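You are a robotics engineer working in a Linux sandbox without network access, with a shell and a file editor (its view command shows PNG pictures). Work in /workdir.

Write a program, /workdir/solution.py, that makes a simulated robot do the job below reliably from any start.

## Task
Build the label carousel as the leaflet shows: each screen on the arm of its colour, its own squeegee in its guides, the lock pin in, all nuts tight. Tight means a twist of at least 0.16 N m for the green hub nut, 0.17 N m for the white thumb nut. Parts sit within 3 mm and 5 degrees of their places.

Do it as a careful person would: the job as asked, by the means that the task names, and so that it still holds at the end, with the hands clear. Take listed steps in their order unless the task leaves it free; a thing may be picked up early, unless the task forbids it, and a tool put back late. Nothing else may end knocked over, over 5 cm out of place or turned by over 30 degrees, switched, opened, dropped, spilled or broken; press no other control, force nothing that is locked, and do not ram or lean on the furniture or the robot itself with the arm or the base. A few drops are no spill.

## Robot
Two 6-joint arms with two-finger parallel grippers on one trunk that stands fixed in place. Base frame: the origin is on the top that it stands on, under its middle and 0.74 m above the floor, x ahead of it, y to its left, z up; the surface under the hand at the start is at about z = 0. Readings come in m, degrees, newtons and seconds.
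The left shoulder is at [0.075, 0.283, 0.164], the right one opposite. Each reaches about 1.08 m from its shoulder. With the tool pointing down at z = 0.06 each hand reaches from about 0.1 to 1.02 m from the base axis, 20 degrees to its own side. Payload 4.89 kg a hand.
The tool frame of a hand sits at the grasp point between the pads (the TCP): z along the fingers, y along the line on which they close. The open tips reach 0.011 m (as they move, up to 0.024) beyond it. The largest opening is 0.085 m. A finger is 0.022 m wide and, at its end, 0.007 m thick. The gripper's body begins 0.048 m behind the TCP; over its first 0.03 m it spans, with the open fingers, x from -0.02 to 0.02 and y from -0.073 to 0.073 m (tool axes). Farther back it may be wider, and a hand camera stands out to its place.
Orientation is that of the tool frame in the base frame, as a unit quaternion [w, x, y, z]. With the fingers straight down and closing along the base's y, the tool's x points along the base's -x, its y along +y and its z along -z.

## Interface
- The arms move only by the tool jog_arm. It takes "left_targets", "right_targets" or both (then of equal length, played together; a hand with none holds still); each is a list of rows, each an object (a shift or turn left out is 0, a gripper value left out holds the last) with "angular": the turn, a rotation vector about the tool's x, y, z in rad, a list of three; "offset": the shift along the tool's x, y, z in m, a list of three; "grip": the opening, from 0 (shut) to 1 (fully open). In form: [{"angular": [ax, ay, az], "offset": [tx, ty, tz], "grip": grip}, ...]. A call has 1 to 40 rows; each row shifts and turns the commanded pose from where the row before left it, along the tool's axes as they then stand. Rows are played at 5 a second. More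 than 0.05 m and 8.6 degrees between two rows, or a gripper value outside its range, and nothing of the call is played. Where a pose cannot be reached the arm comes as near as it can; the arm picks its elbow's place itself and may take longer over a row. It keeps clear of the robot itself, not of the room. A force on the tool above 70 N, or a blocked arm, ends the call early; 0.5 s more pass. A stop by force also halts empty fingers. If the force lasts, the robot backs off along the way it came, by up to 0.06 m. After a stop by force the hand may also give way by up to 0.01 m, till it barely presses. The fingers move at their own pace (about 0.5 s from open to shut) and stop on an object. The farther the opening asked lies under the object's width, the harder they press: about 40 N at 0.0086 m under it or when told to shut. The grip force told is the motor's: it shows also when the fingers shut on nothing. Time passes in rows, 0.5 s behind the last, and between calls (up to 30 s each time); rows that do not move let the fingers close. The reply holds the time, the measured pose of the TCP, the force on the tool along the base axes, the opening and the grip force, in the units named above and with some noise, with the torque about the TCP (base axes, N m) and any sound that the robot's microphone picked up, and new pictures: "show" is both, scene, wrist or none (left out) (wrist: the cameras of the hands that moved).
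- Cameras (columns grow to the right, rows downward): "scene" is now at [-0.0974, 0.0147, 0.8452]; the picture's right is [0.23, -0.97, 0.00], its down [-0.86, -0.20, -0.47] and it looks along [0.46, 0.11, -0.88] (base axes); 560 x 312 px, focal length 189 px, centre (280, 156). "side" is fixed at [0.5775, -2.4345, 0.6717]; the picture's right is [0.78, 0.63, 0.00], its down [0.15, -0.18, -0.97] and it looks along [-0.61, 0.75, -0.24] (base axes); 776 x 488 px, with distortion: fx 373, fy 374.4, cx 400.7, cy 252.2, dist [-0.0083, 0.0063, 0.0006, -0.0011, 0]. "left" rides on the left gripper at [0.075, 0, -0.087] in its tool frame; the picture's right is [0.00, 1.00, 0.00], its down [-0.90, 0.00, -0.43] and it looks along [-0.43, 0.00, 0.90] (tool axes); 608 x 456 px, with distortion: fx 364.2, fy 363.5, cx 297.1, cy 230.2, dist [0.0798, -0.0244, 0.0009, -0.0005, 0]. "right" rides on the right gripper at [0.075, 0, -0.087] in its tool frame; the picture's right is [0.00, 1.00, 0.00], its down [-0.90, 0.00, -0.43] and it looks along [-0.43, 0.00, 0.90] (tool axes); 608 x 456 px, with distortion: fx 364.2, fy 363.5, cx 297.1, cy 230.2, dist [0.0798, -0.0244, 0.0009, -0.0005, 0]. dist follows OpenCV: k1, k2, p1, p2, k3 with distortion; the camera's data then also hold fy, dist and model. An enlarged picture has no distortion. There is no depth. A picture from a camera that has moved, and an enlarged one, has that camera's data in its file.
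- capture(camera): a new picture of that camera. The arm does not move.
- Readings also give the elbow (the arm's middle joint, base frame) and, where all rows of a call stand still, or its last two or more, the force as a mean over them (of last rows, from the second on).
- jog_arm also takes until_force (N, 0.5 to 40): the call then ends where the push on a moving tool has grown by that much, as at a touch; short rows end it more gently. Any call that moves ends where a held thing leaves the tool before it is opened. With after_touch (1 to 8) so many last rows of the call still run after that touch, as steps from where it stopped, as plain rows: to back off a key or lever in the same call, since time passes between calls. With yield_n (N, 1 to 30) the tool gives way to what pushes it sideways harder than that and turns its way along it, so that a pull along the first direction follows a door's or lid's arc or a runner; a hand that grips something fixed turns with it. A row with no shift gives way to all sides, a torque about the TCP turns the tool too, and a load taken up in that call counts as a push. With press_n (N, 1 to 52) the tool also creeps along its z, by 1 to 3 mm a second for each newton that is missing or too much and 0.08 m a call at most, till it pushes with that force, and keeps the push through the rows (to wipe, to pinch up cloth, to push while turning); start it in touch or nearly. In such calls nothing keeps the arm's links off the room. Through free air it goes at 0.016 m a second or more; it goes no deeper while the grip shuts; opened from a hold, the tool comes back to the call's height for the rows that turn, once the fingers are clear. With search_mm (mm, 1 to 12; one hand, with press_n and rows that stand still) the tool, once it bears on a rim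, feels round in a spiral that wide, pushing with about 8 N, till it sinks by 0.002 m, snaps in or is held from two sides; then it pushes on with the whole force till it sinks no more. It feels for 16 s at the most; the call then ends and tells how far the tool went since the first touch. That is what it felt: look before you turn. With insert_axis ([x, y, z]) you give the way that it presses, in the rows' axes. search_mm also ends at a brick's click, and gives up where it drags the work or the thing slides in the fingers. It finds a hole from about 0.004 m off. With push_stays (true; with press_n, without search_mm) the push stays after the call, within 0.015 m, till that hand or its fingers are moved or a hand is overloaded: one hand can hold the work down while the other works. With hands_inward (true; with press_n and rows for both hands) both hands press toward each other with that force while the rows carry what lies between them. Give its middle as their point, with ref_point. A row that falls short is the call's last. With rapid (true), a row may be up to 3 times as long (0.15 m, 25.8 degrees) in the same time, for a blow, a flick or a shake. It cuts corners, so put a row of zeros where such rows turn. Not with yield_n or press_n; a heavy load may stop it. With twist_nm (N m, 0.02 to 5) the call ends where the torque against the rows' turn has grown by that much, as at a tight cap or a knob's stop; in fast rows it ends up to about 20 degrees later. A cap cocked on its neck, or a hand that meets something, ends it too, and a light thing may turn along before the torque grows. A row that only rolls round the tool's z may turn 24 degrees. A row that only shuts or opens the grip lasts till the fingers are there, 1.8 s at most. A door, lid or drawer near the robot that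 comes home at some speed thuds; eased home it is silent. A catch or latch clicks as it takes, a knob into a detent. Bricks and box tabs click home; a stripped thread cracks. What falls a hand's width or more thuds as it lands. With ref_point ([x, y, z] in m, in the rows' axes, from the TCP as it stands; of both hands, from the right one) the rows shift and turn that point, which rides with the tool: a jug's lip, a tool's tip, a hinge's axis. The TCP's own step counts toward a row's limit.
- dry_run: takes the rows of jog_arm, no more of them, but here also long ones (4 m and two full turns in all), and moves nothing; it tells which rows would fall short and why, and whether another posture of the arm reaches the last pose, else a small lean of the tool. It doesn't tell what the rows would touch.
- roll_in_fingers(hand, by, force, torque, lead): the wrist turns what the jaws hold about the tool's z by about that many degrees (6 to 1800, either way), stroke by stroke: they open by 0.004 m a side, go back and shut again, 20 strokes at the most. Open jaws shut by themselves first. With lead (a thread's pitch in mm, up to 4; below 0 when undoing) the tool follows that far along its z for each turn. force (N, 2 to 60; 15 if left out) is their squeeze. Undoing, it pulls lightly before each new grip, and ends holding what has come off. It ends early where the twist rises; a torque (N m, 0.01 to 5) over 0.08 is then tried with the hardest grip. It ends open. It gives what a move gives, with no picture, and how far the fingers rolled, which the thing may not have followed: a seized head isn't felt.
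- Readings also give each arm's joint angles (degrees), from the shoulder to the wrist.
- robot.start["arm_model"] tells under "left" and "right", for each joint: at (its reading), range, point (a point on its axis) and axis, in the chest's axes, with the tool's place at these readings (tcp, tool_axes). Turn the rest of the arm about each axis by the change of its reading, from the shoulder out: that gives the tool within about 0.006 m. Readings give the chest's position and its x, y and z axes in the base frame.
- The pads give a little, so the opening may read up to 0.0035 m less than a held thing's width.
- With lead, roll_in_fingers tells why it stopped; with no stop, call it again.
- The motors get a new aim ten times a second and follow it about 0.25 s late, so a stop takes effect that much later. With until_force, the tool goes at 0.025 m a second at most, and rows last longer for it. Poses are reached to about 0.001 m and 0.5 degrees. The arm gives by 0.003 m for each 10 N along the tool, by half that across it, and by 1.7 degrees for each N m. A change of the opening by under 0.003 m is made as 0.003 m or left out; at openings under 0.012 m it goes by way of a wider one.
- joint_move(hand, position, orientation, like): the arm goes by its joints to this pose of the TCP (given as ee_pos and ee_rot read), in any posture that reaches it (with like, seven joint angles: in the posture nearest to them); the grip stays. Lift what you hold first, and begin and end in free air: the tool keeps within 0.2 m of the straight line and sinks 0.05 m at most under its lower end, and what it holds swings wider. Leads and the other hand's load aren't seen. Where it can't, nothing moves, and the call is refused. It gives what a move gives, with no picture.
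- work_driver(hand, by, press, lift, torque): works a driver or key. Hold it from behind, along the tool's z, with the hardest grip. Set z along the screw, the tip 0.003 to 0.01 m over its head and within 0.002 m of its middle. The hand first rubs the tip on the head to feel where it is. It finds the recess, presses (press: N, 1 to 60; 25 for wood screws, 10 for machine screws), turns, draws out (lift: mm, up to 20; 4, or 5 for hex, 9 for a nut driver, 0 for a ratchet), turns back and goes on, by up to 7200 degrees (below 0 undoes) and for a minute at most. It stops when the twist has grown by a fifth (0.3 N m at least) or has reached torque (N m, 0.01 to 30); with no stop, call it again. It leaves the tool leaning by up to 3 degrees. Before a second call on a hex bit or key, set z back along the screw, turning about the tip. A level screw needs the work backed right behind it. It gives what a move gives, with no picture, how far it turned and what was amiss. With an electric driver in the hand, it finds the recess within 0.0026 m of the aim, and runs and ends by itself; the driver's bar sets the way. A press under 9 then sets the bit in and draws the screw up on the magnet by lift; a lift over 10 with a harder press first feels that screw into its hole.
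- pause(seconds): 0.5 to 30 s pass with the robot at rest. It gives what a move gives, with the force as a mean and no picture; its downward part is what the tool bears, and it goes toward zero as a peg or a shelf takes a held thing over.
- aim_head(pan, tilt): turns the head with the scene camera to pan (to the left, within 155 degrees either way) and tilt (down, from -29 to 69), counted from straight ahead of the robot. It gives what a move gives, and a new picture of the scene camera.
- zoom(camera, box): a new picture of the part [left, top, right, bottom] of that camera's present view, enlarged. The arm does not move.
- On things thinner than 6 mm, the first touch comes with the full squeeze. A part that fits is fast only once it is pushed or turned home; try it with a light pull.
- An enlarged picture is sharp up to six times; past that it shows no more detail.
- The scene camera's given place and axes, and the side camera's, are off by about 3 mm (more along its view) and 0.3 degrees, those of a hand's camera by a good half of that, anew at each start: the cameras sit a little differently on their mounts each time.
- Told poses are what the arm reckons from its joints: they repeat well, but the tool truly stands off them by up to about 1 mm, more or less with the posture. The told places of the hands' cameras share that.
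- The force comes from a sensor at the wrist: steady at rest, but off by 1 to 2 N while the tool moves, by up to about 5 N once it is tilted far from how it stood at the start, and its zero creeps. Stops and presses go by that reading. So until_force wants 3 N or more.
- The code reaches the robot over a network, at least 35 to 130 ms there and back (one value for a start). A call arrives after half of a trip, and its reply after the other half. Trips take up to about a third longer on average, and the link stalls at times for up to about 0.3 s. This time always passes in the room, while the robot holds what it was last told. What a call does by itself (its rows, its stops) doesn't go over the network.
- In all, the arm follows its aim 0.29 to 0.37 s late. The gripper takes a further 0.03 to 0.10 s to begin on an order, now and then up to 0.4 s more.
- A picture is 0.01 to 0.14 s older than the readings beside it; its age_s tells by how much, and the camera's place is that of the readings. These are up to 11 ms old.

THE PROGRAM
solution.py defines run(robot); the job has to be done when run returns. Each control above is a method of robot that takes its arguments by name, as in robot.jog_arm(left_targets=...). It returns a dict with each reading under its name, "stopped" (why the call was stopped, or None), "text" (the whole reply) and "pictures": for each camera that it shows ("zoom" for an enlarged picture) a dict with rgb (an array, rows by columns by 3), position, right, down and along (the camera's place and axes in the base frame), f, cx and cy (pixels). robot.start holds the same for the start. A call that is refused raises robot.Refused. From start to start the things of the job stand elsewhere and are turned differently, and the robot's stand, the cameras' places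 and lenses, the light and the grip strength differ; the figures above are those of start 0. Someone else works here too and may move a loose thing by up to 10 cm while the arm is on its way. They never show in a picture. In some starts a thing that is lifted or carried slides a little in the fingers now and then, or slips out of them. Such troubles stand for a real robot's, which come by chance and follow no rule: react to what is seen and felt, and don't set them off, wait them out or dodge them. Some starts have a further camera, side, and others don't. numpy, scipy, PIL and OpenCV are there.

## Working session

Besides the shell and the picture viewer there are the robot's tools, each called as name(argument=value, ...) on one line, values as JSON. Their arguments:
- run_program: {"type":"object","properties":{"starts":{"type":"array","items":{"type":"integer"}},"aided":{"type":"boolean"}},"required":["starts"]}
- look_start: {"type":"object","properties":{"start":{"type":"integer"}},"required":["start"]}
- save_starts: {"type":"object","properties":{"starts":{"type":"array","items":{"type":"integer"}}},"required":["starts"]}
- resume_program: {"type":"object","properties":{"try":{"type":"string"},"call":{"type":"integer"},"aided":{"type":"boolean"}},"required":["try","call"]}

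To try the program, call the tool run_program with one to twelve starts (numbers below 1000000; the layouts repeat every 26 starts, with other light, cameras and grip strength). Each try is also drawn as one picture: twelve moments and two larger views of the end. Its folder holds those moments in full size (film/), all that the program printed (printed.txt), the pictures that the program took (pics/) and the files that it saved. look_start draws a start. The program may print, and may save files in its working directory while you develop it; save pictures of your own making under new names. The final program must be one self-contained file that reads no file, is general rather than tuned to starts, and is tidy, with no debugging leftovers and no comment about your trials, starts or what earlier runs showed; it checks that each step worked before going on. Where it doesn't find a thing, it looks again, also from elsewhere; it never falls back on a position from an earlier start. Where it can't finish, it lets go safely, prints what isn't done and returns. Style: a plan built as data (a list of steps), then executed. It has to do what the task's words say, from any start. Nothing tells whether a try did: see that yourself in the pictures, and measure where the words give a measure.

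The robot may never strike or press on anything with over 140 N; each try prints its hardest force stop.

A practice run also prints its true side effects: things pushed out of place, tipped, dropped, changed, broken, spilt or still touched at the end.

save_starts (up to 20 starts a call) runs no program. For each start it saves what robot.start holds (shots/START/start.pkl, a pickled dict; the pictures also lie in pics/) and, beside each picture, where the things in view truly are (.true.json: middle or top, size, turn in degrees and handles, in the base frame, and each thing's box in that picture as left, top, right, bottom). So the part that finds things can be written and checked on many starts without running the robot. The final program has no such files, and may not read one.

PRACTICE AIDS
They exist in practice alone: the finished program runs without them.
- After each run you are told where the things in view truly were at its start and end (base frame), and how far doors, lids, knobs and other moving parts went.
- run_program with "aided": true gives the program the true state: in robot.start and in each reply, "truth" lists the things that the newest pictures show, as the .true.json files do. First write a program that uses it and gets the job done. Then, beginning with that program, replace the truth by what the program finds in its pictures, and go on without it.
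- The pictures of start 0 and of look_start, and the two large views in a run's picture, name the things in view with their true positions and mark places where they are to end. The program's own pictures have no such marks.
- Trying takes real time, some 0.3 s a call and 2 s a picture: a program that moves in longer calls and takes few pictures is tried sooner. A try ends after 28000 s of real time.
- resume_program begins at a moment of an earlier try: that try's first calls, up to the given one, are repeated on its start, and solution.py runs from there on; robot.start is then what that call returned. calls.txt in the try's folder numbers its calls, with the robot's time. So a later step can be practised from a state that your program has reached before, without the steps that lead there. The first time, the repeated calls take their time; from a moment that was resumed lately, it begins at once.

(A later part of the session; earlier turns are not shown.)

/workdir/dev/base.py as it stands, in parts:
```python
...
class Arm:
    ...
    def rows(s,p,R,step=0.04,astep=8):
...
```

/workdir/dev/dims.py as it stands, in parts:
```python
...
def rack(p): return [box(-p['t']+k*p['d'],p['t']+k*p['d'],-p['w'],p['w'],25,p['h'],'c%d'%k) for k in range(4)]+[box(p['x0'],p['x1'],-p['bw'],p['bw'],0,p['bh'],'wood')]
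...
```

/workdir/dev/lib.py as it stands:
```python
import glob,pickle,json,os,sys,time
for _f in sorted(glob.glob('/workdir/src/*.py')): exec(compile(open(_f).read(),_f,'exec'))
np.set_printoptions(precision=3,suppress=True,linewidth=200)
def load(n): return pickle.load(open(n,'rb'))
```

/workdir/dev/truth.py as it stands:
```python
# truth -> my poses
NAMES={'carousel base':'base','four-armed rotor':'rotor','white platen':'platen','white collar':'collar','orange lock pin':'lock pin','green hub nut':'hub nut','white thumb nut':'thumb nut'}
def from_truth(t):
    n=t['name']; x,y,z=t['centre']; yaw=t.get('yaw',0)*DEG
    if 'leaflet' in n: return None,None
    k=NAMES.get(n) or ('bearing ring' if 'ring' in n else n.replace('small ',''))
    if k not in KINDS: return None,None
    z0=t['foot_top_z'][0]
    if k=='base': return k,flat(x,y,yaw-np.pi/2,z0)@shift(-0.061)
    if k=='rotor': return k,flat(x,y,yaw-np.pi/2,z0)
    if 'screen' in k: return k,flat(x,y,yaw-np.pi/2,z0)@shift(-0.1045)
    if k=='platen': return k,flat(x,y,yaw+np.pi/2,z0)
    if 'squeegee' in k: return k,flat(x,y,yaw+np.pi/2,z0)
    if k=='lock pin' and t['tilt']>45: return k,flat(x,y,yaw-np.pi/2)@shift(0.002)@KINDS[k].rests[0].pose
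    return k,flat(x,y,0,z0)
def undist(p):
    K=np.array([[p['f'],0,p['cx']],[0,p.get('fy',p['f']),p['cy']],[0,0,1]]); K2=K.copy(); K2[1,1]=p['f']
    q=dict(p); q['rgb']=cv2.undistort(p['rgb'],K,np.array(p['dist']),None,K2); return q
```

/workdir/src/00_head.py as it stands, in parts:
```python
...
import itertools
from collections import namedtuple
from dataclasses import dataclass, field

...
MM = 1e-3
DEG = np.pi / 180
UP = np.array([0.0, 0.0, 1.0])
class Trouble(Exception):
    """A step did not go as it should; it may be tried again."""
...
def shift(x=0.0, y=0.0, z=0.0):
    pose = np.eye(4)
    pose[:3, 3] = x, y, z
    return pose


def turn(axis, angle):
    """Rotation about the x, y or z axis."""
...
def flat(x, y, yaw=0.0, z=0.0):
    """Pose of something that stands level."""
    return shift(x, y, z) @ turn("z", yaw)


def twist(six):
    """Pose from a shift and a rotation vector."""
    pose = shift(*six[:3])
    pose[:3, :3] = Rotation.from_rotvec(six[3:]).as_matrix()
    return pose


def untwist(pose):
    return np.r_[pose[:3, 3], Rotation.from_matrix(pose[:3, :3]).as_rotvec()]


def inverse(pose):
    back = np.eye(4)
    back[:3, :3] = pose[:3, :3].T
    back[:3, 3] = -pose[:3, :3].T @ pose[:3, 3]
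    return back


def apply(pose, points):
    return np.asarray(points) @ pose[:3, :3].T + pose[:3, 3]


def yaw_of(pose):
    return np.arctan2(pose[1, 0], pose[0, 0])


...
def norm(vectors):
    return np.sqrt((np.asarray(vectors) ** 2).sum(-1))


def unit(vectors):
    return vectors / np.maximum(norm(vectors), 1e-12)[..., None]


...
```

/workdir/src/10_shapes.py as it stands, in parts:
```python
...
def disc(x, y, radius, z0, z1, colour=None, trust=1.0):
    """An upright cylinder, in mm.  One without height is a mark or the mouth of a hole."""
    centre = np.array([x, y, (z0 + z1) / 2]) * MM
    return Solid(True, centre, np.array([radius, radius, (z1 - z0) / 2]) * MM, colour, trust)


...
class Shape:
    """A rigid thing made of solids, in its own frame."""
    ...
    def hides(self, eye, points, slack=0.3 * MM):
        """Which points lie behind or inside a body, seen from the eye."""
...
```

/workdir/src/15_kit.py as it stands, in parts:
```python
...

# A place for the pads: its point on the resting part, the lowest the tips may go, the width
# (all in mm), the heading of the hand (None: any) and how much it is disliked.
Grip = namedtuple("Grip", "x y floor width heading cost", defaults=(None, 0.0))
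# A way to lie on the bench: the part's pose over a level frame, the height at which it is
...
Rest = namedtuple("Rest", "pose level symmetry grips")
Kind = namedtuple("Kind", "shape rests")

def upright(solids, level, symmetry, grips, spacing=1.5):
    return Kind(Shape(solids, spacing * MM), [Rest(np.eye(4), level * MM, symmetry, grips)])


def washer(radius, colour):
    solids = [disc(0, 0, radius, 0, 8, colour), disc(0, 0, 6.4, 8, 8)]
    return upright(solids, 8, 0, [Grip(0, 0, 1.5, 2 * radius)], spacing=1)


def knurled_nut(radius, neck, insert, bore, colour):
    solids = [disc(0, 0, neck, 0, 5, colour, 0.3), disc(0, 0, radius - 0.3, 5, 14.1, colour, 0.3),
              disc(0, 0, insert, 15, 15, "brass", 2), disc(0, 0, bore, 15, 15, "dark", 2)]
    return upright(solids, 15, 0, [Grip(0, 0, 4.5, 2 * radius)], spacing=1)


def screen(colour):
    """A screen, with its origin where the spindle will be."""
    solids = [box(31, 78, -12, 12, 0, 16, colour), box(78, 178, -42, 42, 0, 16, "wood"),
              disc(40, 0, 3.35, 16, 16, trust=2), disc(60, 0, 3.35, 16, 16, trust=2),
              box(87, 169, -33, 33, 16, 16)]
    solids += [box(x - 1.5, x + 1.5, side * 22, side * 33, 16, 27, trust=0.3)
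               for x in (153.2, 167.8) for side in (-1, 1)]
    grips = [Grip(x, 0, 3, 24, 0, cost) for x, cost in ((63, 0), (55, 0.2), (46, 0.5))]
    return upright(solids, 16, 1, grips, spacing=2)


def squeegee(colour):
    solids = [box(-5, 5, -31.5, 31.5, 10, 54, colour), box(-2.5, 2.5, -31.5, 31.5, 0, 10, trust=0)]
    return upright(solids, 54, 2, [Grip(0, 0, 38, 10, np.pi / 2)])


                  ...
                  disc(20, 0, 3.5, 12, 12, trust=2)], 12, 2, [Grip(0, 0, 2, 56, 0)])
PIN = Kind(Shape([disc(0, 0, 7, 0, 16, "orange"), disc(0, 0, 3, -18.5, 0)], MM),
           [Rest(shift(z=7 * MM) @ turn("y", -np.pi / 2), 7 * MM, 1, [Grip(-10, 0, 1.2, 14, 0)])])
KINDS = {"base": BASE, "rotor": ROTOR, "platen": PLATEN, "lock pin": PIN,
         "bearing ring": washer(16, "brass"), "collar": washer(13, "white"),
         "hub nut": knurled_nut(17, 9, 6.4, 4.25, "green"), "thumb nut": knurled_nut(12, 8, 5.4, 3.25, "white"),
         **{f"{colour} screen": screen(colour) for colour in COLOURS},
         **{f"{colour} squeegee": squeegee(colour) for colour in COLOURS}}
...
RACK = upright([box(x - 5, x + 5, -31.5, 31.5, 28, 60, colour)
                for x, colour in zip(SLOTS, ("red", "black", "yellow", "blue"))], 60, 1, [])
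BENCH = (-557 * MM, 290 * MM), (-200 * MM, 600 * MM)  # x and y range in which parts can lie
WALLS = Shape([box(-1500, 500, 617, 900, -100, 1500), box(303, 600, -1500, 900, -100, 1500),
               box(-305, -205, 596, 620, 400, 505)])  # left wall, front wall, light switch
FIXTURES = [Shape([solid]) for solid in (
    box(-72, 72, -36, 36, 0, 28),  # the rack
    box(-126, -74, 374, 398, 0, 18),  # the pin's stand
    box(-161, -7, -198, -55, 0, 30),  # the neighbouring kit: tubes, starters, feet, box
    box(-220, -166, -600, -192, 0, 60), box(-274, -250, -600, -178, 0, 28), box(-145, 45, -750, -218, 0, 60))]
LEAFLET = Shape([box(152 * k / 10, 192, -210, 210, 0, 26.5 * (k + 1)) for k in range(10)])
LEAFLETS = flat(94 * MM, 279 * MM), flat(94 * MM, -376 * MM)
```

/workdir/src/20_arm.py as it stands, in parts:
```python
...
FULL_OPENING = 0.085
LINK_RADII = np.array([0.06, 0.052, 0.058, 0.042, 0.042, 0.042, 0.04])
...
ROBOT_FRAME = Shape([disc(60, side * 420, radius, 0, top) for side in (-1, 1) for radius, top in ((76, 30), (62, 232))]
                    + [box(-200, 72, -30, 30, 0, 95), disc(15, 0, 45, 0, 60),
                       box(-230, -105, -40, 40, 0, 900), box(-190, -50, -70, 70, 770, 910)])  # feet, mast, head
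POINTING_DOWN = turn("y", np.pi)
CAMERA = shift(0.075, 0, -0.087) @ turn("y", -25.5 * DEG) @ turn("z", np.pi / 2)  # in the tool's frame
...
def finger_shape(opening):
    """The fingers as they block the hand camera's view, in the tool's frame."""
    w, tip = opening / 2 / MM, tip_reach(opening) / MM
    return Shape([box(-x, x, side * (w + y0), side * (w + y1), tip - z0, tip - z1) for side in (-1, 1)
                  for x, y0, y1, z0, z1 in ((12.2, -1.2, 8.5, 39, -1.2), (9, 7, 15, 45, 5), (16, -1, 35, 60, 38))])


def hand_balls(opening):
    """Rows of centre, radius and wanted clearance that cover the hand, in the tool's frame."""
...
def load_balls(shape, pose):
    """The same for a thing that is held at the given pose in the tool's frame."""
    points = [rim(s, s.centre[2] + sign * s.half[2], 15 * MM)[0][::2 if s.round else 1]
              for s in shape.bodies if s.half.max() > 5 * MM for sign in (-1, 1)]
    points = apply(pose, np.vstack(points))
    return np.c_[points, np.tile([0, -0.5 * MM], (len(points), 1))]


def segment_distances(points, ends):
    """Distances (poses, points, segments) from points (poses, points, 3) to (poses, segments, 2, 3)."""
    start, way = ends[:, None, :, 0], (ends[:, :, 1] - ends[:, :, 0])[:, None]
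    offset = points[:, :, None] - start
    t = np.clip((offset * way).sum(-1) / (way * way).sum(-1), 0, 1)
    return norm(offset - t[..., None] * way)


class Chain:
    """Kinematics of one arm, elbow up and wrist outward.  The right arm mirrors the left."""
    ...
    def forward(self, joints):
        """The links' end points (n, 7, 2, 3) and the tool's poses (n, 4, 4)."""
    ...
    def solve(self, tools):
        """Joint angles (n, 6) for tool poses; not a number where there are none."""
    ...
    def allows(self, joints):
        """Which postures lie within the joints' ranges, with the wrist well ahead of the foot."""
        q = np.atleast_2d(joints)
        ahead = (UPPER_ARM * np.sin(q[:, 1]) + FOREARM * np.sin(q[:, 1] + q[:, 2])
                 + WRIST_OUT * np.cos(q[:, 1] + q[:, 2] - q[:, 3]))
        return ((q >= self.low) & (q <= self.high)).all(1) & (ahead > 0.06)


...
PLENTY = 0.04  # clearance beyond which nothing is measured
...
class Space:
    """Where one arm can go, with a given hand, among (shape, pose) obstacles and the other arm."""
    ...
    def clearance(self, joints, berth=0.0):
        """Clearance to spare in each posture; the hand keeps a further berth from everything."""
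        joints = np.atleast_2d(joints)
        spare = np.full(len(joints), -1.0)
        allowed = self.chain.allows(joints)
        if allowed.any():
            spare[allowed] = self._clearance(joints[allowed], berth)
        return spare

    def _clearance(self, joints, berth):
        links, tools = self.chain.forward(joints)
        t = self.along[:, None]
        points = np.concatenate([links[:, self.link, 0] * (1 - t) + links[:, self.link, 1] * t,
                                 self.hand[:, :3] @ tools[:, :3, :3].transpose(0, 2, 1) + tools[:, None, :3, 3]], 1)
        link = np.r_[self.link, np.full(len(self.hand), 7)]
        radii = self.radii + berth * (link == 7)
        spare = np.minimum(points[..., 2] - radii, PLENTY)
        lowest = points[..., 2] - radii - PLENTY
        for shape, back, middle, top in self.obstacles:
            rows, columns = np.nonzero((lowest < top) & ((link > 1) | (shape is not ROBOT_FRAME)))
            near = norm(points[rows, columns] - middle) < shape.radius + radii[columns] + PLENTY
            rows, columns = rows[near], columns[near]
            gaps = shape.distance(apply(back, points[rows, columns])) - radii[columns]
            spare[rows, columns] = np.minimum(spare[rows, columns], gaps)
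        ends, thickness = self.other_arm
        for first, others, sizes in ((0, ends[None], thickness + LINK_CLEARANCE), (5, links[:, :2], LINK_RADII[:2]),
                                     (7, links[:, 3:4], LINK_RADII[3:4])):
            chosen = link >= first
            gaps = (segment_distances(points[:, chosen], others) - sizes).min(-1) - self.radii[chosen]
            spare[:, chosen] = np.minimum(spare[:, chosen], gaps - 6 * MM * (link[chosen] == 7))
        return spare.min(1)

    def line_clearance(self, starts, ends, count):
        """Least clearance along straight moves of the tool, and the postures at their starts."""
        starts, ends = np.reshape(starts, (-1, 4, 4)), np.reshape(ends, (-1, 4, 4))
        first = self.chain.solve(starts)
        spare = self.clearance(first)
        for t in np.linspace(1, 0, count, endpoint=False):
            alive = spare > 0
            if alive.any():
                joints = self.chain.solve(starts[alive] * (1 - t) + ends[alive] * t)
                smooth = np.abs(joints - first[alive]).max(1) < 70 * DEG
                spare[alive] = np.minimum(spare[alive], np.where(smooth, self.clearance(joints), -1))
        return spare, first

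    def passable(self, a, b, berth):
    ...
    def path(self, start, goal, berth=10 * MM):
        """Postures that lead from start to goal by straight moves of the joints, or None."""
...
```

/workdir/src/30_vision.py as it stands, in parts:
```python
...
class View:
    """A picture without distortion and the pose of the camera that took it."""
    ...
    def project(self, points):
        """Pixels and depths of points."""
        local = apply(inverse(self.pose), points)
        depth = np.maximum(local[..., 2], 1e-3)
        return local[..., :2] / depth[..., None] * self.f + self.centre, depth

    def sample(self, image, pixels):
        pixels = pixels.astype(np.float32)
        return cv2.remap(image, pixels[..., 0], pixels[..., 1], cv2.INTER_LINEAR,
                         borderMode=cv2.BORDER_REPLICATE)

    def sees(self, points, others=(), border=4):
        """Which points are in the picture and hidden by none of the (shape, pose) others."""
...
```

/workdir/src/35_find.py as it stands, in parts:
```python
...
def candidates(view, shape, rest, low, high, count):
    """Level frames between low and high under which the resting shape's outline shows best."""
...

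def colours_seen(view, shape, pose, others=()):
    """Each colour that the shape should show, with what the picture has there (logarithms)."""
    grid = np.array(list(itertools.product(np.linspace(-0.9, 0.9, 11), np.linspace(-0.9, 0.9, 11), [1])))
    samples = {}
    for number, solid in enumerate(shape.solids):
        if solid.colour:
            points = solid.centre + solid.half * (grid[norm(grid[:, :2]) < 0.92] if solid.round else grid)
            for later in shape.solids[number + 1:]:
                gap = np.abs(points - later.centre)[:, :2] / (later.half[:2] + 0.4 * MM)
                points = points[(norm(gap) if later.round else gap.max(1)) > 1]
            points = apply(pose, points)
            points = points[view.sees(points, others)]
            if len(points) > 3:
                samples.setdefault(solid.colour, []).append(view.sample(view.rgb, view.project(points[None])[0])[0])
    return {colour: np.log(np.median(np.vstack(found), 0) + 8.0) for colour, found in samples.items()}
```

```bash
cd /workdir && python3 - <<'E'
import re
def sub(f,a,b):
    s=open(f).read(); assert s.count(a)==1,(f,a,s.count(a)); open(f,'w').write(s.replace(a,b))
# kit
sub('src/15_kit.py','''# A place for the pads: its point on the resting part, the lowest the tips may go, the width
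# (all in mm), the heading of the hand (None: any) and how much it is disliked.
Grip = namedtuple("Grip", "x y floor width heading cost", defaults=(None, 0.0))''','''# A place for the pads: its point on the resting part, the lowest the tips may go and the width (in mm),
# the hand's heading (None: any) and its leans from the vertical (in degrees), and how much it is disliked.
Grip = namedtuple("Grip", "x y floor width heading leans cost", defaults=(None, (0, 12, 24, 36), 0.0))''')
sub('src/15_kit.py','''Kind = namedtuple("Kind", "shape rests")''','''Kind = namedtuple("Kind", "shape symmetry rests")''')
sub('src/15_kit.py','''return Kind(Shape(solids, spacing * MM), [Rest''','''return Kind(Shape(solids, spacing * MM), symmetry, [Rest''')
sub('src/15_kit.py','''[Grip(0, 0, 1.5, 2 * radius)]''','''[Grip(0, 0, 1.5, 2 * radius, 0, (0, 12, 24))]''')
sub('src/15_kit.py','''[Grip(0, 0, 4.5, 2 * radius)]''','''[Grip(0, 0, 4.5, 2 * radius, 0)]''')
sub('src/15_kit.py','''Grip(x, 0, 3, 24, 0, cost) for''','''Grip(x, 0, 3, 24, 0, cost=cost) for''')
sub('src/15_kit.py','''[Grip(0, 0, 38, 10, np.pi / 2)]''','''[Grip(0, 0, 38, 10, 90)]''')
sub('src/15_kit.py','''disc(0, 0, 3, -18.5, 0)], MM),
           [Rest(shift(z=7 * MM) @ turn("y", -np.pi / 2), 7 * MM, 1, [Grip(-10, 0, 1.2, 14, 0)])])''','''disc(0, 0, 3, -18.5, 0)], MM), 0,
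           [Rest(shift(z=7 * MM) @ turn("y", -np.pi / 2), 7 * MM, 1, [Grip(-12, 0, 1.5, 14, 0, (0, 24, 45, 54))])])''')
sub('src/15_kit.py','''WALLS = Shape(''','''TABLE = Shape([box(-1500, 1500, -1500, 1500, -100, 0)])
CLUTTER = Shape([box(-1500, 1500, -1500, 1500, -100, 40)])  # loose parts anywhere stay below this
WALLS = Shape(''')
# space
sub('src/20_arm.py','''        spare = np.full(len(joints), -1.0)
        allowed = self.chain.allows(joints)
        if allowed.any():
            spare[allowed] = self._clearance(joints[allowed], berth)
        return spare
''','''        spare = np.full(len(joints), -1.0)
        allowed = np.flatnonzero(self.chain.allows(joints))
        for first in range(0, len(allowed), 100):
            batch = allowed[first:first + 100]
            spare[batch] = self._clearance(joints[batch], berth)
        return spare
''')
sub('src/20_arm.py','''        spare = np.minimum(points[..., 2] - radii, PLENTY)
''','''        spare = np.full(points.shape[:2], PLENTY)
''')
sub('src/20_arm.py','''        """Least clearance along straight moves of the tool, and the postures at their starts."""
        starts, ends = np.reshape(starts, (-1, 4, 4)), np.reshape(ends, (-1, 4, 4))
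        first = self.chain.solve(starts)
        spare = self.clearance(first)
        for t in np.linspace(1, 0, count, endpoint=False):
            alive = spare > 0
''','''        """Least clearance along straight moves of the tool that do not turn it."""
        starts, ends = np.reshape(starts, (-1, 4, 4)), np.reshape(ends, (-1, 4, 4))
        first = self.chain.solve(starts)
        spare = self.clearance(first)
        for t in np.linspace(1, 0, count, endpoint=False):
            alive = spare > -PLENTY
''')
sub('src/20_arm.py','''        return spare, first
''','''        return spare
''')
sub('src/20_arm.py','''    points = apply(pose, np.vstack(points))
''','''    points = apply(pose, np.vstack(points))
    points = points[::len(points) // 120 + 1]
''')
s=open('src/35_find.py').read()
i=s.index('def colours_seen')
s=s[:i]+'''def colours_seen(view, shape, pose, others=()):
    """Each colour that the shape should show, with the logarithms of what the picture has there."""
    grid = np.array(list(itertools.product(np.linspace(-0.9, 0.9, 11), np.linspace(-0.9, 0.9, 11), [1])))
    samples = {}
    for number, solid in enumerate(shape.solids):
        if solid.colour:
            points = solid.centre + solid.half * (grid[norm(grid[:, :2]) < 0.92] if solid.round else grid)
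            for later in shape.solids[number + 1:]:
                gap = np.abs(points - later.centre)[:, :2] / (later.half[:2] + 0.4 * MM)
                points = points[(norm(gap) if later.round else gap.max(1)) > 1]
            points = apply(pose, points)
            points = points[view.sees(points, others)]
            if len(points) > 3:
                samples.setdefault(solid.colour, []).append(view.sample(view.rgb, view.project(points[None])[0])[0])
    return {colour: np.log(np.median(np.vstack(found), 0) + 8.0) for colour, found in samples.items()}


# For each colour: log(red / green), log(blue / green) and log(brightness), then how far each may be off.
PALETTE = {"white": (0.02, -0.1, 5.2, 0.15, 0.18, 0.5), "metal": (0.02, -0.16, 4.6, 0.15, 0.2, 0.6),
           "slate": (-0.03, -0.04, 4.3, 0.15, 0.22, 0.6), "black": (0.03, -0.1, 3.65, 0.17, 0.22, 0.5),
           "yellow": (0.19, -1.3, 4.55, 0.16, 0.7, 0.5), "red": (0.95, -0.2, 4.1, 0.4, 0.25, 0.5),
           "blue": (-0.37, 0.42, 4.25, 0.25, 0.27, 0.5), "green": (-0.55, -0.5, 4.1, 0.3, 0.3, 0.5),
           "orange": (0.53, -0.8, 4.3, 0.2, 0.5, 0.5), "wood": (0.2, -0.42, 4.7, 0.15, 0.22, 0.5),
           "brass": (0.22, -0.95, 4.3, 0.2, 0.65, 1.0), "dark": (0.2, -0.5, 3.2, 0.6, 0.9, 1.1)}


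def colour_error(view, shape, pose, others=()):
    """How unlike the shape's colours the picture is, whatever the light; up to 1 is a match."""
    seen = colours_seen(view, shape, pose, others)
    if shape.solids[0].colour not in seen:
        return np.inf
    red, green, blue = np.array(list(seen.values())).T
    expected = np.array([PALETTE[colour] for colour in seen])
    errors = np.c_[red - green, blue - green, (red + green + blue) / 3] - expected[:, :3]
    errors[:, 2] -= np.average(errors[:, 2], weights=expected[:, 5] ** -2)
    return float(np.abs(errors / expected[:, 3:]).max())


'''
open('src/35_find.py','w').write(s)
E
cat > src/40_hands.py <<'E'
# ---------------------------------------------------------------- driving an arm

STRIDE, SWING = 0.04, 7.5 * DEG  # the most that the tool moves and turns in a row


def line(start, goal, stride=STRIDE):
    """Poses, a row apart, on the straight way from start to goal."""
    way, rotation = goal[:3, 3] - start[:3, 3], untwist(inverse(start) @ goal)[3:]
    count = int(max(norm(way) / stride, norm(rotation) / (SWING * min(1.0, stride / (10 * MM))))) + 1
    return [shift(*t * way) @ start @ twist(np.r_[0, 0, 0, t * rotation]) for t in np.arange(1, count + 1) / count]


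class Arm:
    """One arm with its hand and its camera."""

    def __init__(self, robot, side):
        self.robot, self.side = robot, side
        self.chain = Chain(robot.start["arm_model"][side], robot.start["chest position"])
        self.lens = robot.start["pictures"][side]
        self.mount = None  # the camera's true pose in its told one, once that is measured
        self.load, self.load_pose = None, None  # the part in the hand, and its pose in the tool's frame
        self._read(robot.start)

    def _read(self, reply):
        w, x, y, z = reply[f"{self.side}_ee_rot"]
        self.pose = shift(*reply[f"{self.side}_ee_pos"])
        self.pose[:3, :3] = Rotation.from_quat([x, y, z, w]).as_matrix()
        self.joints = np.delete(reply[f"{self.side}_joint angles"], 2) * DEG
        self.opening = min(reply[f"{self.side}_opening"], FULL_OPENING)
        self.force, self.moment = (np.array(reply[f"{self.side}_{name}"]) for name in ("ft_force", "moment"))
        return reply

    def jog(self, rows, **options):
        """Play rows; tell why they were stopped, if they were."""
        for first in range(0, len(rows), 40):
            reply = self._read(self.robot.jog_arm(**{f"{self.side}_targets": rows[first:first + 40]}, **options))
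            if reply["stopped"]:
                return reply["stopped"]
        return None

    def follow(self, poses, **options):
        """Move through poses and come to rest."""
        steps = [untwist(inverse(a) @ b).tolist() for a, b in zip([self.pose, *poses], poses)]
        return self.jog([{"offset": s[:3], "angular": s[3:]} for s in steps] + [{}, {}], **options)

    def reach(self, poses):
        """Follow poses through free air, and make sure of having arrived."""
        stopped = self.follow(poses)
        miss = untwist(inverse(self.pose) @ poses[-1])
        if stopped or norm(miss[:3]) > 6 * MM or norm(miss[3:]) > 3 * DEG:
            raise Trouble(f"the {self.side} arm did not get where it was sent ({stopped or 'out of reach'})")

    def glide(self, goal, stride=STRIDE):
        self.reach(line(self.pose, goal, stride))

    def settle(self, goal, stride=15 * MM):
        """Glide to a pose and make up for what is left over."""
        self.glide(goal, stride)
        if norm(self.pose[:3, 3] - goal[:3, 3]) > 0.45 * MM:
            self.glide(goal)

    def feel(self, goal, stride, force):
        """Go toward a pose until something pushes back; tell whether it did."""
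        return self.follow(line(self.pose, goal, stride), until_force=force) is not None

    def grip(self, opening):
        self.jog([{"grip": float(np.clip(opening / FULL_OPENING, 0, 1))}])

    def rest(self, seconds=0.5):
        self._read(self.robot.pause(seconds=seconds))

    def roll(self, angle, **options):
        return self._read(self.robot.roll_in_fingers(hand=self.side, by=angle, **options))

    def sweep(self, postures):
        """Tool poses, a row apart, along straight moves of the joints; they pause at each corner."""
        poses = []
        for a, b in zip(postures, postures[1:]):
            tools = self.chain.forward(np.linspace(a, b, 400))[1]
            shifts, turns = (norm(np.diff(part, axis=0).reshape(399, -1)) for part in (tools[:, :3, 3], tools[:, :3, :3]))
            progress = np.cumsum(np.maximum(shifts / STRIDE, turns / np.sqrt(2) / SWING))
            marks = np.linspace(0, progress[-1], int(progress[-1]) + 2)[1:-1]
            poses += [*tools[np.searchsorted(progress, marks)], tools[-1], tools[-1]]
        return poses

    def look(self, points=None):
        """A picture from the hand's camera: all of it, or enlarged round the given points."""
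        size = np.array(self.lens["rgb"].shape[1::-1])
        low, high = np.zeros(2), size
        if points is not None:
            local = apply(inverse(self.pose @ CAMERA), points)
            pixels = local[:, :2] / np.maximum(local[:, 2:], 0.02) * self.lens["f"] + [self.lens["cx"], self.lens["cy"]]
            low, high = np.clip(pixels.min(0) - 12, 0, size), np.clip(pixels.max(0) + 12, 0, size)
            span = size * max(((high - low) / size).max(), 1 / 5)
            low = np.clip((low + high - span) / 2, 0, size - span)
            high = low + span
        reply = self.robot.zoom(camera=self.side, box=[int(edge) for edge in (*low, *high)])
        view = View(reply["pictures"]["zoom"], np.eye(4) if self.mount is None else self.mount)
        view.blockers = [(finger_shape(self.opening), self.pose)]
        return view


E
cat > src/50_scene.py <<'E'
# ---------------------------------------------------------------- the work place: moving in it, searching it

BERTH = 10 * MM
PARKING = {"left": np.array([90, 0, 25, 25, 90, 0]) * DEG, "right": np.array([-20, -5, 80, 75, 90, -20]) * DEG}


@dataclass(eq=False)
class Part:
    name: str
    pose: np.ndarray
    rest: Rest = None  # how it lies, while it is loose
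    step: tuple = None  # the step that has put it on the carousel

    @property
    def shape(self):
        return KINDS[self.name].shape

    @property
    def middle(self):
        return apply(self.pose, self.shape.middle)


def aimed(point, distance, heading, lean):
    """The tool's pose in which its camera looks at a point."""
    tool = flat(0, 0, heading) @ POINTING_DOWN @ turn("y", lean)
    return shift(*point - apply(tool @ CAMERA, distance * UP)) @ tool


def around(point, radius):
    """The corners of a flat box round a point."""
    return point + radius * np.array(list(itertools.product((-1, 1), (-1, 1), (-0.3, 0.3))))


def overlap(shape, pose, other, other_pose):
    """Whether two things would be in each other."""
    return any((a.distance(apply(inverse(a_pose) @ b_pose, b.centres)) < 2 * MM).any()
               for a, a_pose, b, b_pose in ((shape, pose, other, other_pose), (other, other_pose, shape, pose)))


class Scene:
    """What is known of the work place, and the two arms in it."""

    def __init__(self, robot, wanted):
        self.arms = [Arm(robot, "right"), Arm(robot, "left")]
        self.wanted, self.parts, self.room = wanted, [], None

    # ---- getting about

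    def surroundings(self):
        """The large things, whose places are known only roughly."""
        room = [] if self.room is None else [(WALLS, self.room)] + [(LEAFLET, self.room @ at) for at in LEAFLETS]
        return [(ROBOT_FRAME, np.eye(4))] + room

    def things(self, *without):
        """The fixtures and the parts that are in no hand."""
        without += tuple(arm.load for arm in self.arms)
        fixtures = [] if self.room is None else [(shape, self.room) for shape in FIXTURES]
        return fixtures + [(part.shape, part.pose) for part in self.parts if part not in without]

    def other(self, arm):
        return self.arms[1 - self.arms.index(arm)]

    def space(self, arm, obstacles, opening=None):
        """The arm's space as things stand or, given an opening, with an empty hand and the other arm parked."""
        other = self.other(arm)
        links, tools = other.chain.forward(other.joints if opening is None else PARKING[other.side])
        ends = np.concatenate([links[0], apply(tools[0], [[[0, 0, -0.13], [0, 0, -0.04]]])])
        hand = hand_balls(arm.opening if opening is None else opening)
        if arm.load and opening is None:
            hand = np.vstack([hand, load_balls(arm.load.shape, arm.load_pose)])
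        return Space(arm.chain, hand, self.surroundings() + obstacles, (ends, np.r_[LINK_RADII, 0.11]))

    def use(self, arm):
        """Get the other arm out of this one's way."""
        other = self.other(arm)
        if self.room is not None and np.abs(other.joints - PARKING[other.side]).max() > 5 * DEG:
            self._travel(other, other.chain.forward(PARKING[other.side])[1][0])

    def travel(self, arm, goal):
        self.use(arm)
        self._travel(arm, goal)

    def _travel(self, arm, goal):
        """Rise clear of things, cross to above the goal and come down to it."""
        near, far = (self.space(arm, self.things() + [(floor, np.eye(4))]) for floor in (TABLE, CLUTTER))
        risen, above = (self._clear_of(pose, near, far) for pose in (arm.pose, goal))
        postures = far.path(*arm.chain.solve([risen, above]), BERTH)
        if postures is None:
            raise Trouble(f"the {arm.side} arm finds no free way")
        arm.reach(line(arm.pose, risen) + [risen] + arm.sweep(postures) + line(above, goal, STRIDE / 2))

    @staticmethod
    def _clear_of(pose, near, far):
        """The nearest pose, straight from the given one, that keeps a berth from everything."""
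        ways = [UP, -pose[:3, 2]] + [unit(np.array([x, y, z])) for z in (2, 0.5, -0.5)
                                     for x, y in itertools.product((-1, 0, 1), repeat=2) if x or y]
        least = max(-PLENTY, min(0.0, near.clearance(near.chain.solve(pose))[0]) - 0.5 * MM)
        for distance in np.arange(0, 0.2, 0.012):
            ends = np.array([shift(*distance * way) @ pose for way in ways])
            ends = ends[far.clearance(far.chain.solve(ends), BERTH) > 0]
            clear = near.line_clearance([pose] * len(ends), ends, int(distance / (8 * MM)) + 1) > least
            if clear.any():
                return ends[clear.argmax()]
        raise Trouble("there is no room for the hand")

    # ---- getting to know the room and the cameras

    def find_room(self):
        """Find the squeegee rack, which tells where the bench's walls and fixtures are."""
        arm = self.arms[0]
        for x, y, heading in ((0.45, 0.0, 0), (0.45, 0.1, -70), (0.4, -0.1, 70), (0.35, 0.05, 0), (0.5, -0.1, 0)):
            self.travel(arm, flat(x, y, heading * DEG, 0.42) @ POINTING_DOWN @ turn("y", 15 * DEG))
            view = arm.look()
            for frame in candidates(view, RACK.shape, RACK.rests[0], np.array([0.2, -0.4]), np.array([0.8, 0.5]), 8):
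                found = fit([view], RACK.shape, frame, 3 * MM)
                if found.score > 0.6 and colour_error(view, RACK.shape, found.pose) < 1.3:
                    self.room = flat(*found.pose[:2, 3], yaw_of(found.pose))
                    return
        raise Trouble("the squeegee rack is not to be seen")

    def calibrate(self, arm):
        """Measure how the camera sits on the hand, by turning the hand over the rack."""
        space, views = self.space(arm, self.things(), FULL_OPENING), []
        self.use(arm)
        for y, z, heading in ((0, 0.26, -90), (0, 0.17, 0), (0.06, 0.26, 0), (0, 0.26, 90), (0, 0.17, 180),
                              (0, 0.17, -90), (0, 0.17, 90)):
            pose = self.room @ flat(0, y, heading * DEG, z) @ POINTING_DOWN
            if len(views) < 5 and space.clearance(arm.chain.solve(pose), BERTH)[0] > 0:
                self.travel(arm, pose)
                views.append(arm.look(apply(self.room, RACK.shape.corners)))
        mount, found = calibrate(views, RACK.shape, self.room)
        if len(views) < 3 or found.score < 0.6:
            raise Trouble(f"the {arm.side} camera cannot be checked on the rack")
        arm.mount = mount
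        if not self.parts:
            self.room = flat(*found.pose[:2, 3], yaw_of(found.pose))
            self.parts = [Part(f"{solid.colour} squeegee", self.room @ shift(solid.centre[0], 0, 6 * MM),
                               KINDS[f"{solid.colour} squeegee"].rests[0]) for solid in RACK.shape.solids]

    # ---- finding the parts

    def missing(self):
        return self.wanted - Counter(part.name for part in self.parts)

    def bench(self, spacing):
        """Points all over the bench where a part could lie."""
        x, y = (np.arange(low + spacing / 2, high, spacing) for low, high in BENCH)
        points = apply(self.room, list(itertools.product(x, y, [8 * MM])))
        free = [shape.distance(apply(inverse(pose), points)) > 0 for shape, pose in self.surroundings()]
        return points[np.all(free, axis=0)]

    def lookouts(self, cells, distance):
        """Poses from which a camera overlooks the bench, each with its arm and the cells that it sees."""
        poses = np.array([aimed(point, distance, heading * DEG, lean * DEG) for point in self.bench(0.14)
                          for heading in range(-135, 181, 45) for lean in (24, 4)])
        for arm in self.arms:
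            space = self.space(arm, self.things() + [(CLUTTER, np.eye(4))], FULL_OPENING)
            postures = arm.chain.solve(poses)
            free = space.clearance(postures, BERTH) > 15 * MM
            for links, pose in zip(arm.chain.forward(postures[free])[0], poses[free]):
                camera = pose @ CAMERA
                local = apply(inverse(camera), cells)
                across, down = np.abs(local[:, 0]) / local[:, 2], local[:, 1] / local[:, 2]
                seen = (across < 0.68) & (down > -0.5) & ((down < 0.06) | ((across < 0.2) & (down < 0.45)))
                for shape, at in self.surroundings():
                    seen[seen] = ~shape.hides(apply(inverse(at), camera[:3, 3]), apply(inverse(at), cells[seen]))
                sights = cells[seen] + np.linspace(0.2, 0.8, 6)[:, None, None] * (camera[:3, 3] - cells[seen])
                gaps = segment_distances(sights, np.concatenate([links[:4], space.other_arm[0]])[None])
                seen[seen] = gaps.min((0, 2)) > 0.075
                yield arm, pose, seen

    def search(self, near=None):
        """Look over the bench until all parts are found, from other places each time round."""
        cells = self.bench(0.03)
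        for distance in (0.44, 0.3, 0.37):
            if not self.missing():
                return
            interest = np.ones(len(cells)) if near is None else 0.02 + np.exp(-(norm(cells - near) / 0.12) ** 2)
            arms, poses, seen = zip(*self.lookouts(cells, distance))
            busy = np.array([np.abs(arm.joints - PARKING[arm.side]).max() > 5 * DEG for arm in arms])
            while self.missing() and (np.array(seen) @ interest).any():
                best = int(np.argmax(np.array(seen) @ interest * np.where(busy, 1, 0.5)))
                arm, busy = arms[best], np.array([arm is arms[best] for arm in arms])
                interest[seen[best]] = 0
                self.travel(arm, poses[best])
                if arm.opening < FULL_OPENING - 5 * MM:
                    arm.grip(FULL_OPENING)
                self.inspect(arm, arm.look(), apply(self.room, [[*corner, 0] for corner in zip(*BENCH)])[:, :2])
        if self.missing():
            raise Trouble("not to be seen: " + ", ".join(self.missing()))

    def inspect(self, arm, view, area):
        """Look for the missing parts in a picture, and enlarge what looks like one to be sure."""
        for name in sorted(self.missing(), key=lambda name: -KINDS[name].shape.radius):
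            shape = KINDS[name].shape
            for rest in KINDS[name].rests:
                for frame in candidates(view, shape, rest, *area, 14):
                    pose = frame @ rest.pose
                    clashes = [part for part in self.parts if overlap(shape, pose, part.shape, part.pose)]
                    if (name not in self.missing() or colour_error(view, shape, pose) > 2
                            or any(part.step or part.shape.radius >= shape.radius for part in clashes)):
                        continue
                    found = fit([view], shape, pose, 3 * MM)
                    if found.score > 0.4 and colour_error(view, shape, found.pose) < 1.6:
                        close = arm.look(apply(found.pose, shape.corners))
                        found = fit([close], shape, found.pose, 3 * MM, others=self.things(*clashes))
                        if self.convincing(close, shape, found):
                            self.parts = [p for p in self.parts if p not in clashes] + [Part(name, found.pose, rest)]

    @staticmethod
    def convincing(view, shape, found):
        return found.score > 0.62 and found.count > 15 and colour_error(view, shape, found.pose) < 1.15


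E
sed -i 's/^from collections import namedtuple/from collections import Counter, namedtuple/; s/^from dataclasses import dataclass, field/from dataclasses import dataclass/' src/00_head.py
cat > dev/plan_lib.py <<'E'
exec(open('/workdir/dev/lib.py').read()); exec(open('/workdir/dev/truth.py').read())
OFF={'red':-51,'black':-17,'yellow':17,'blue':51}
def truth_of(n):
    T={}
    for f in glob.glob(f'/workdir/shots/{n}/pics/*.true.json'):
        for t in json.load(open(f))['things']: T.setdefault((t['name'],tuple(t['centre'])),t)
    return list(T.values())
def room_of(T):
    r=np.mean([np.array(t['centre'][:2])-[OFF[t['name'].split()[1]]/1000,0] for t in T if 'squeegee' in t['name']],0); return flat(*r)
class Fake:
    def __init__(s,n): s.start=load(f'/workdir/shots/{n}/start.pkl')
E
cat > dev/t3.py <<'E'
exec(open('/workdir/dev/plan_lib.py').read())
for n in range(26):
    sc=Scene(Fake(n),Counter()); T=truth_of(n); sc.room=room_of(T)
    out=[]
    for arm in sc.arms:
        sp=sc.space(arm,sc.things(),0.085); out.append(sp.clearance(PARKING[arm.side])[0])
        sp=sc.space(arm,sc.things()); out.append(sp.clearance(arm.joints)[0])
        t=time.time(); p=sp.path(arm.joints,PARKING[arm.side]); out+= [len(p) if p else -1,time.time()-t]
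        sp=sc.space(arm,sc.things(),0.085)
        out.append(sum(10**i*int(sp.clearance(arm.chain.solve(sc.room @ flat(0, y, heading * DEG, z) @ POINTING_DOWN),BERTH)[0]>0) for i,(y,z,heading) in enumerate(((0, 0.26, -90), (0, 0.17, 0), (0.06, 0.26, 0), (0, 0.26, 90), (0, 0.17, 180),(0, 0.17, -90), (0, 0.17, 90))[::-1])))
    print(n,sc.room[:2,3],*['%.3f'%o if isinstance(o,float) else o for o in out])
for arm in sc.arms: print(arm.chain.forward(PARKING[arm.side])[1][0],arm.chain.forward(PARKING[arm.side])[0][0,:,1])
for n in (0,1,18):
    sc=Scene(Fake(n),Counter()); T=truth_of(n); sc.room=room_of(T)
    cells=sc.bench(0.03)
    for d in (0.44,0.3):
        t=time.time(); arms,poses,seen=zip(*sc.lookouts(cells,d)); seen=np.array(seen); print(n,d,len(cells),len(arms),time.time()-t,'unseen',(~seen.any(0)).sum())
        it=np.ones(len(cells)); o=[]
        while (seen@it).any():
            b=(seen@it).argmax(); o.append((arms[b].side[0],int(seen[b]@it))); it[seen[b]]=0
        print(o)
E
python3 dev/t3.py
```

```text
0 [ 0.5   -0.019] 0.040 0.040 2 0.018 1111111 0.020 0.040 3 0.132 1111111
1 [ 0.45  -0.069] 0.040 0.040 2 0.011 1111111 0.020 0.040 3 0.088 1111111
2 [0.5   0.181] 0.040 0.040 2 0.017 1111111 0.021 0.040 3 0.151 1111111
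3 [ 0.5   -0.019] 0.040 0.040 2 0.007 1111111 0.020 0.040 3 0.086 1111111
4 [ 0.5   -0.019] 0.040 0.040 2 0.013 1111111 0.020 0.018 3 0.090 1111111
5 [ 0.5   -0.019] 0.040 0.040 2 0.016 1111111 0.020 0.031 3 0.094 1111111
6 [ 0.5   -0.069] 0.040 0.040 2 0.006 1111111 0.020 0.040 3 0.083 1111111
7 [0.5   0.081] 0.040 0.040 2 0.023 1111111 0.020 0.040 3 0.123 1111111
8 [0.5   0.181] 0.040 0.040 2 0.022 1111111 0.020 0.028 3 0.176 1111111
9 [ 0.5   -0.069] 0.040 0.040 2 0.017 1111111 0.020 0.032 3 0.110 1111111
10 [0.5   0.181] 0.040 0.040 2 0.022 1111111 0.020 0.040 3 0.169 1111111
11 [0.5   0.081] 0.040 0.040 2 0.017 1111111 0.020 0.040 3 0.118 1111111
12 [ 0.5   -0.019] 0.040 0.040 2 0.016 1111111 0.020 0.040 3 0.103 1111111
13 [ 0.45  -0.069] 0.040 0.040 2 0.017 1111111 0.020 0.040 4 0.150 1111111
14 [ 0.45  -0.069] 0.040 0.040 2 0.016 1111111 0.020 0.022 3 0.106 1111111
15 [0.5   0.081] 0.040 0.040 2 0.023 1111111 0.020 0.040 3 0.125 1111111
16 [0.5   0.031] 0.040 0.040 2 0.018 1111111 0.020 0.026 3 0.112 1111111
17 [0.45  0.131] 0.040 0.040 2 0.022 1111111 0.020 -0.002 -1 1.788 1111111
18 [0.5   0.281] 0.040 0.040 2 0.023 1101111 0.020 0.001 -1 2.277 1111011
19 [0.5   0.281] 0.040 0.040 2 0.018 1101111 0.020 0.012 3 0.138 1111011
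20 [0.5   0.081] 0.040 0.040 2 0.018 1111111 0.020 0.017 3 0.112 1111111
21 [0.5   0.181] 0.040 0.040 2 0.020 1111111 0.020 0.035 3 0.149 1111111
22 [ 0.5   -0.019] 0.040 0.040 2 0.015 1111111 0.020 0.040 3 0.091 1111111
23 [ 0.5   -0.019] 0.040 0.040 2 0.013 1111111 0.020 0.040 3 0.091 1111111
24 [0.5   0.031] 0.040 0.040 2 0.017 1111111 0.020 0.040 3 0.099 1111111
25 [0.5   0.281] 0.040 0.040 2 0.021 1101111 0.020 0.018 3 0.136 1111011
[[-1.    -0.     0.     0.521]
 [-0.     1.     0.    -0.445]
 [-0.     0.    -1.     0.447]
 [ 0.     0.     0.     1.   ]] [[ 0.114 -0.272  0.164]
 [ 0.072 -0.278  0.587]
 [ 0.031 -0.391  0.587]
 [ 0.383 -0.53   0.689]
 [ 0.427 -0.411  0.689]
 [ 0.521 -0.445  0.689]
 [ 0.521 -0.445  0.599]]
[[-0.     1.    -0.    -0.074]
 [ 1.     0.    -0.     0.154]
 [ 0.    -0.    -1.     0.702]
 [ 0.     0.     0.     1.   ]] [[-0.098  0.42   0.164]
 [-0.078  0.42   0.589]
 [ 0.043  0.42   0.589]
 [ 0.053  0.254  0.944]
 [-0.074  0.254  0.944]
 [-0.074  0.154  0.944]
 [-0.074  0.154  0.854]]
0 0.44 636 510 1.1800222396850586 unseen 5
[('r', 204), ('r', 150), ('r', 142), ('r', 65), ('r', 20), ('r', 16), ('r', 14), ('r', 9), ('l', 6), ('l', 3), ('r', 1), ('r', 1)]
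0 0.3 636 518 1.2215869426727295 unseen 22
[('r', 100), ('r', 100), ('l', 93), ('r', 75), ('r', 46), ('r', 39), ('r', 31), ('r', 29), ('r', 29), ('r', 21), ('r', 15), ('l', 9), ('r', 8), ('r', 7), ('r', 5), ('r', 3), ('r', 2), ('r', 2)]
1 0.44 635 478 1.5239112377166748 unseen 17
[('r', 202), ('r', 161), ('r', 88), ('r', 70), ('r', 51), ('r', 24), ('r', 9), ('r', 6), ('r', 3), ('r', 2), ('r', 1), ('r', 1)]
1 0.3 635 502 1.1618568897247314 unseen 27
[('r', 100), ('r', 93), ('r', 90), ('r', 86), ('r', 61), ('r', 36), ('r', 30), ('r', 26), ('r', 22), ('r', 17), ('r', 10), ('r', 10), ('r', 9), ('r', 6), ('r', 6), ('r', 4), ('r', 1), ('r', 1)]
18 0.44 646 442 1.1665372848510742 unseen 2
[('l', 210), ('l', 184), ('r', 82), ('l', 68), ('l', 51), ('l', 41), ('l', 6), ('r', 2)]
18 0.3 646 421 0.9280259609222412 unseen 4
[('r', 100), ('l', 100), ('l', 86), ('l', 76), ('r', 68), ('l', 52), ('l', 43), ('r', 36), ('l', 19), ('l', 14), ('l', 12), ('l', 8), ('r', 6), ('l', 6), ('l', 4), ('l', 3), ('l', 3), ('r', 2), ('r', 2), ('l', 2)]
```

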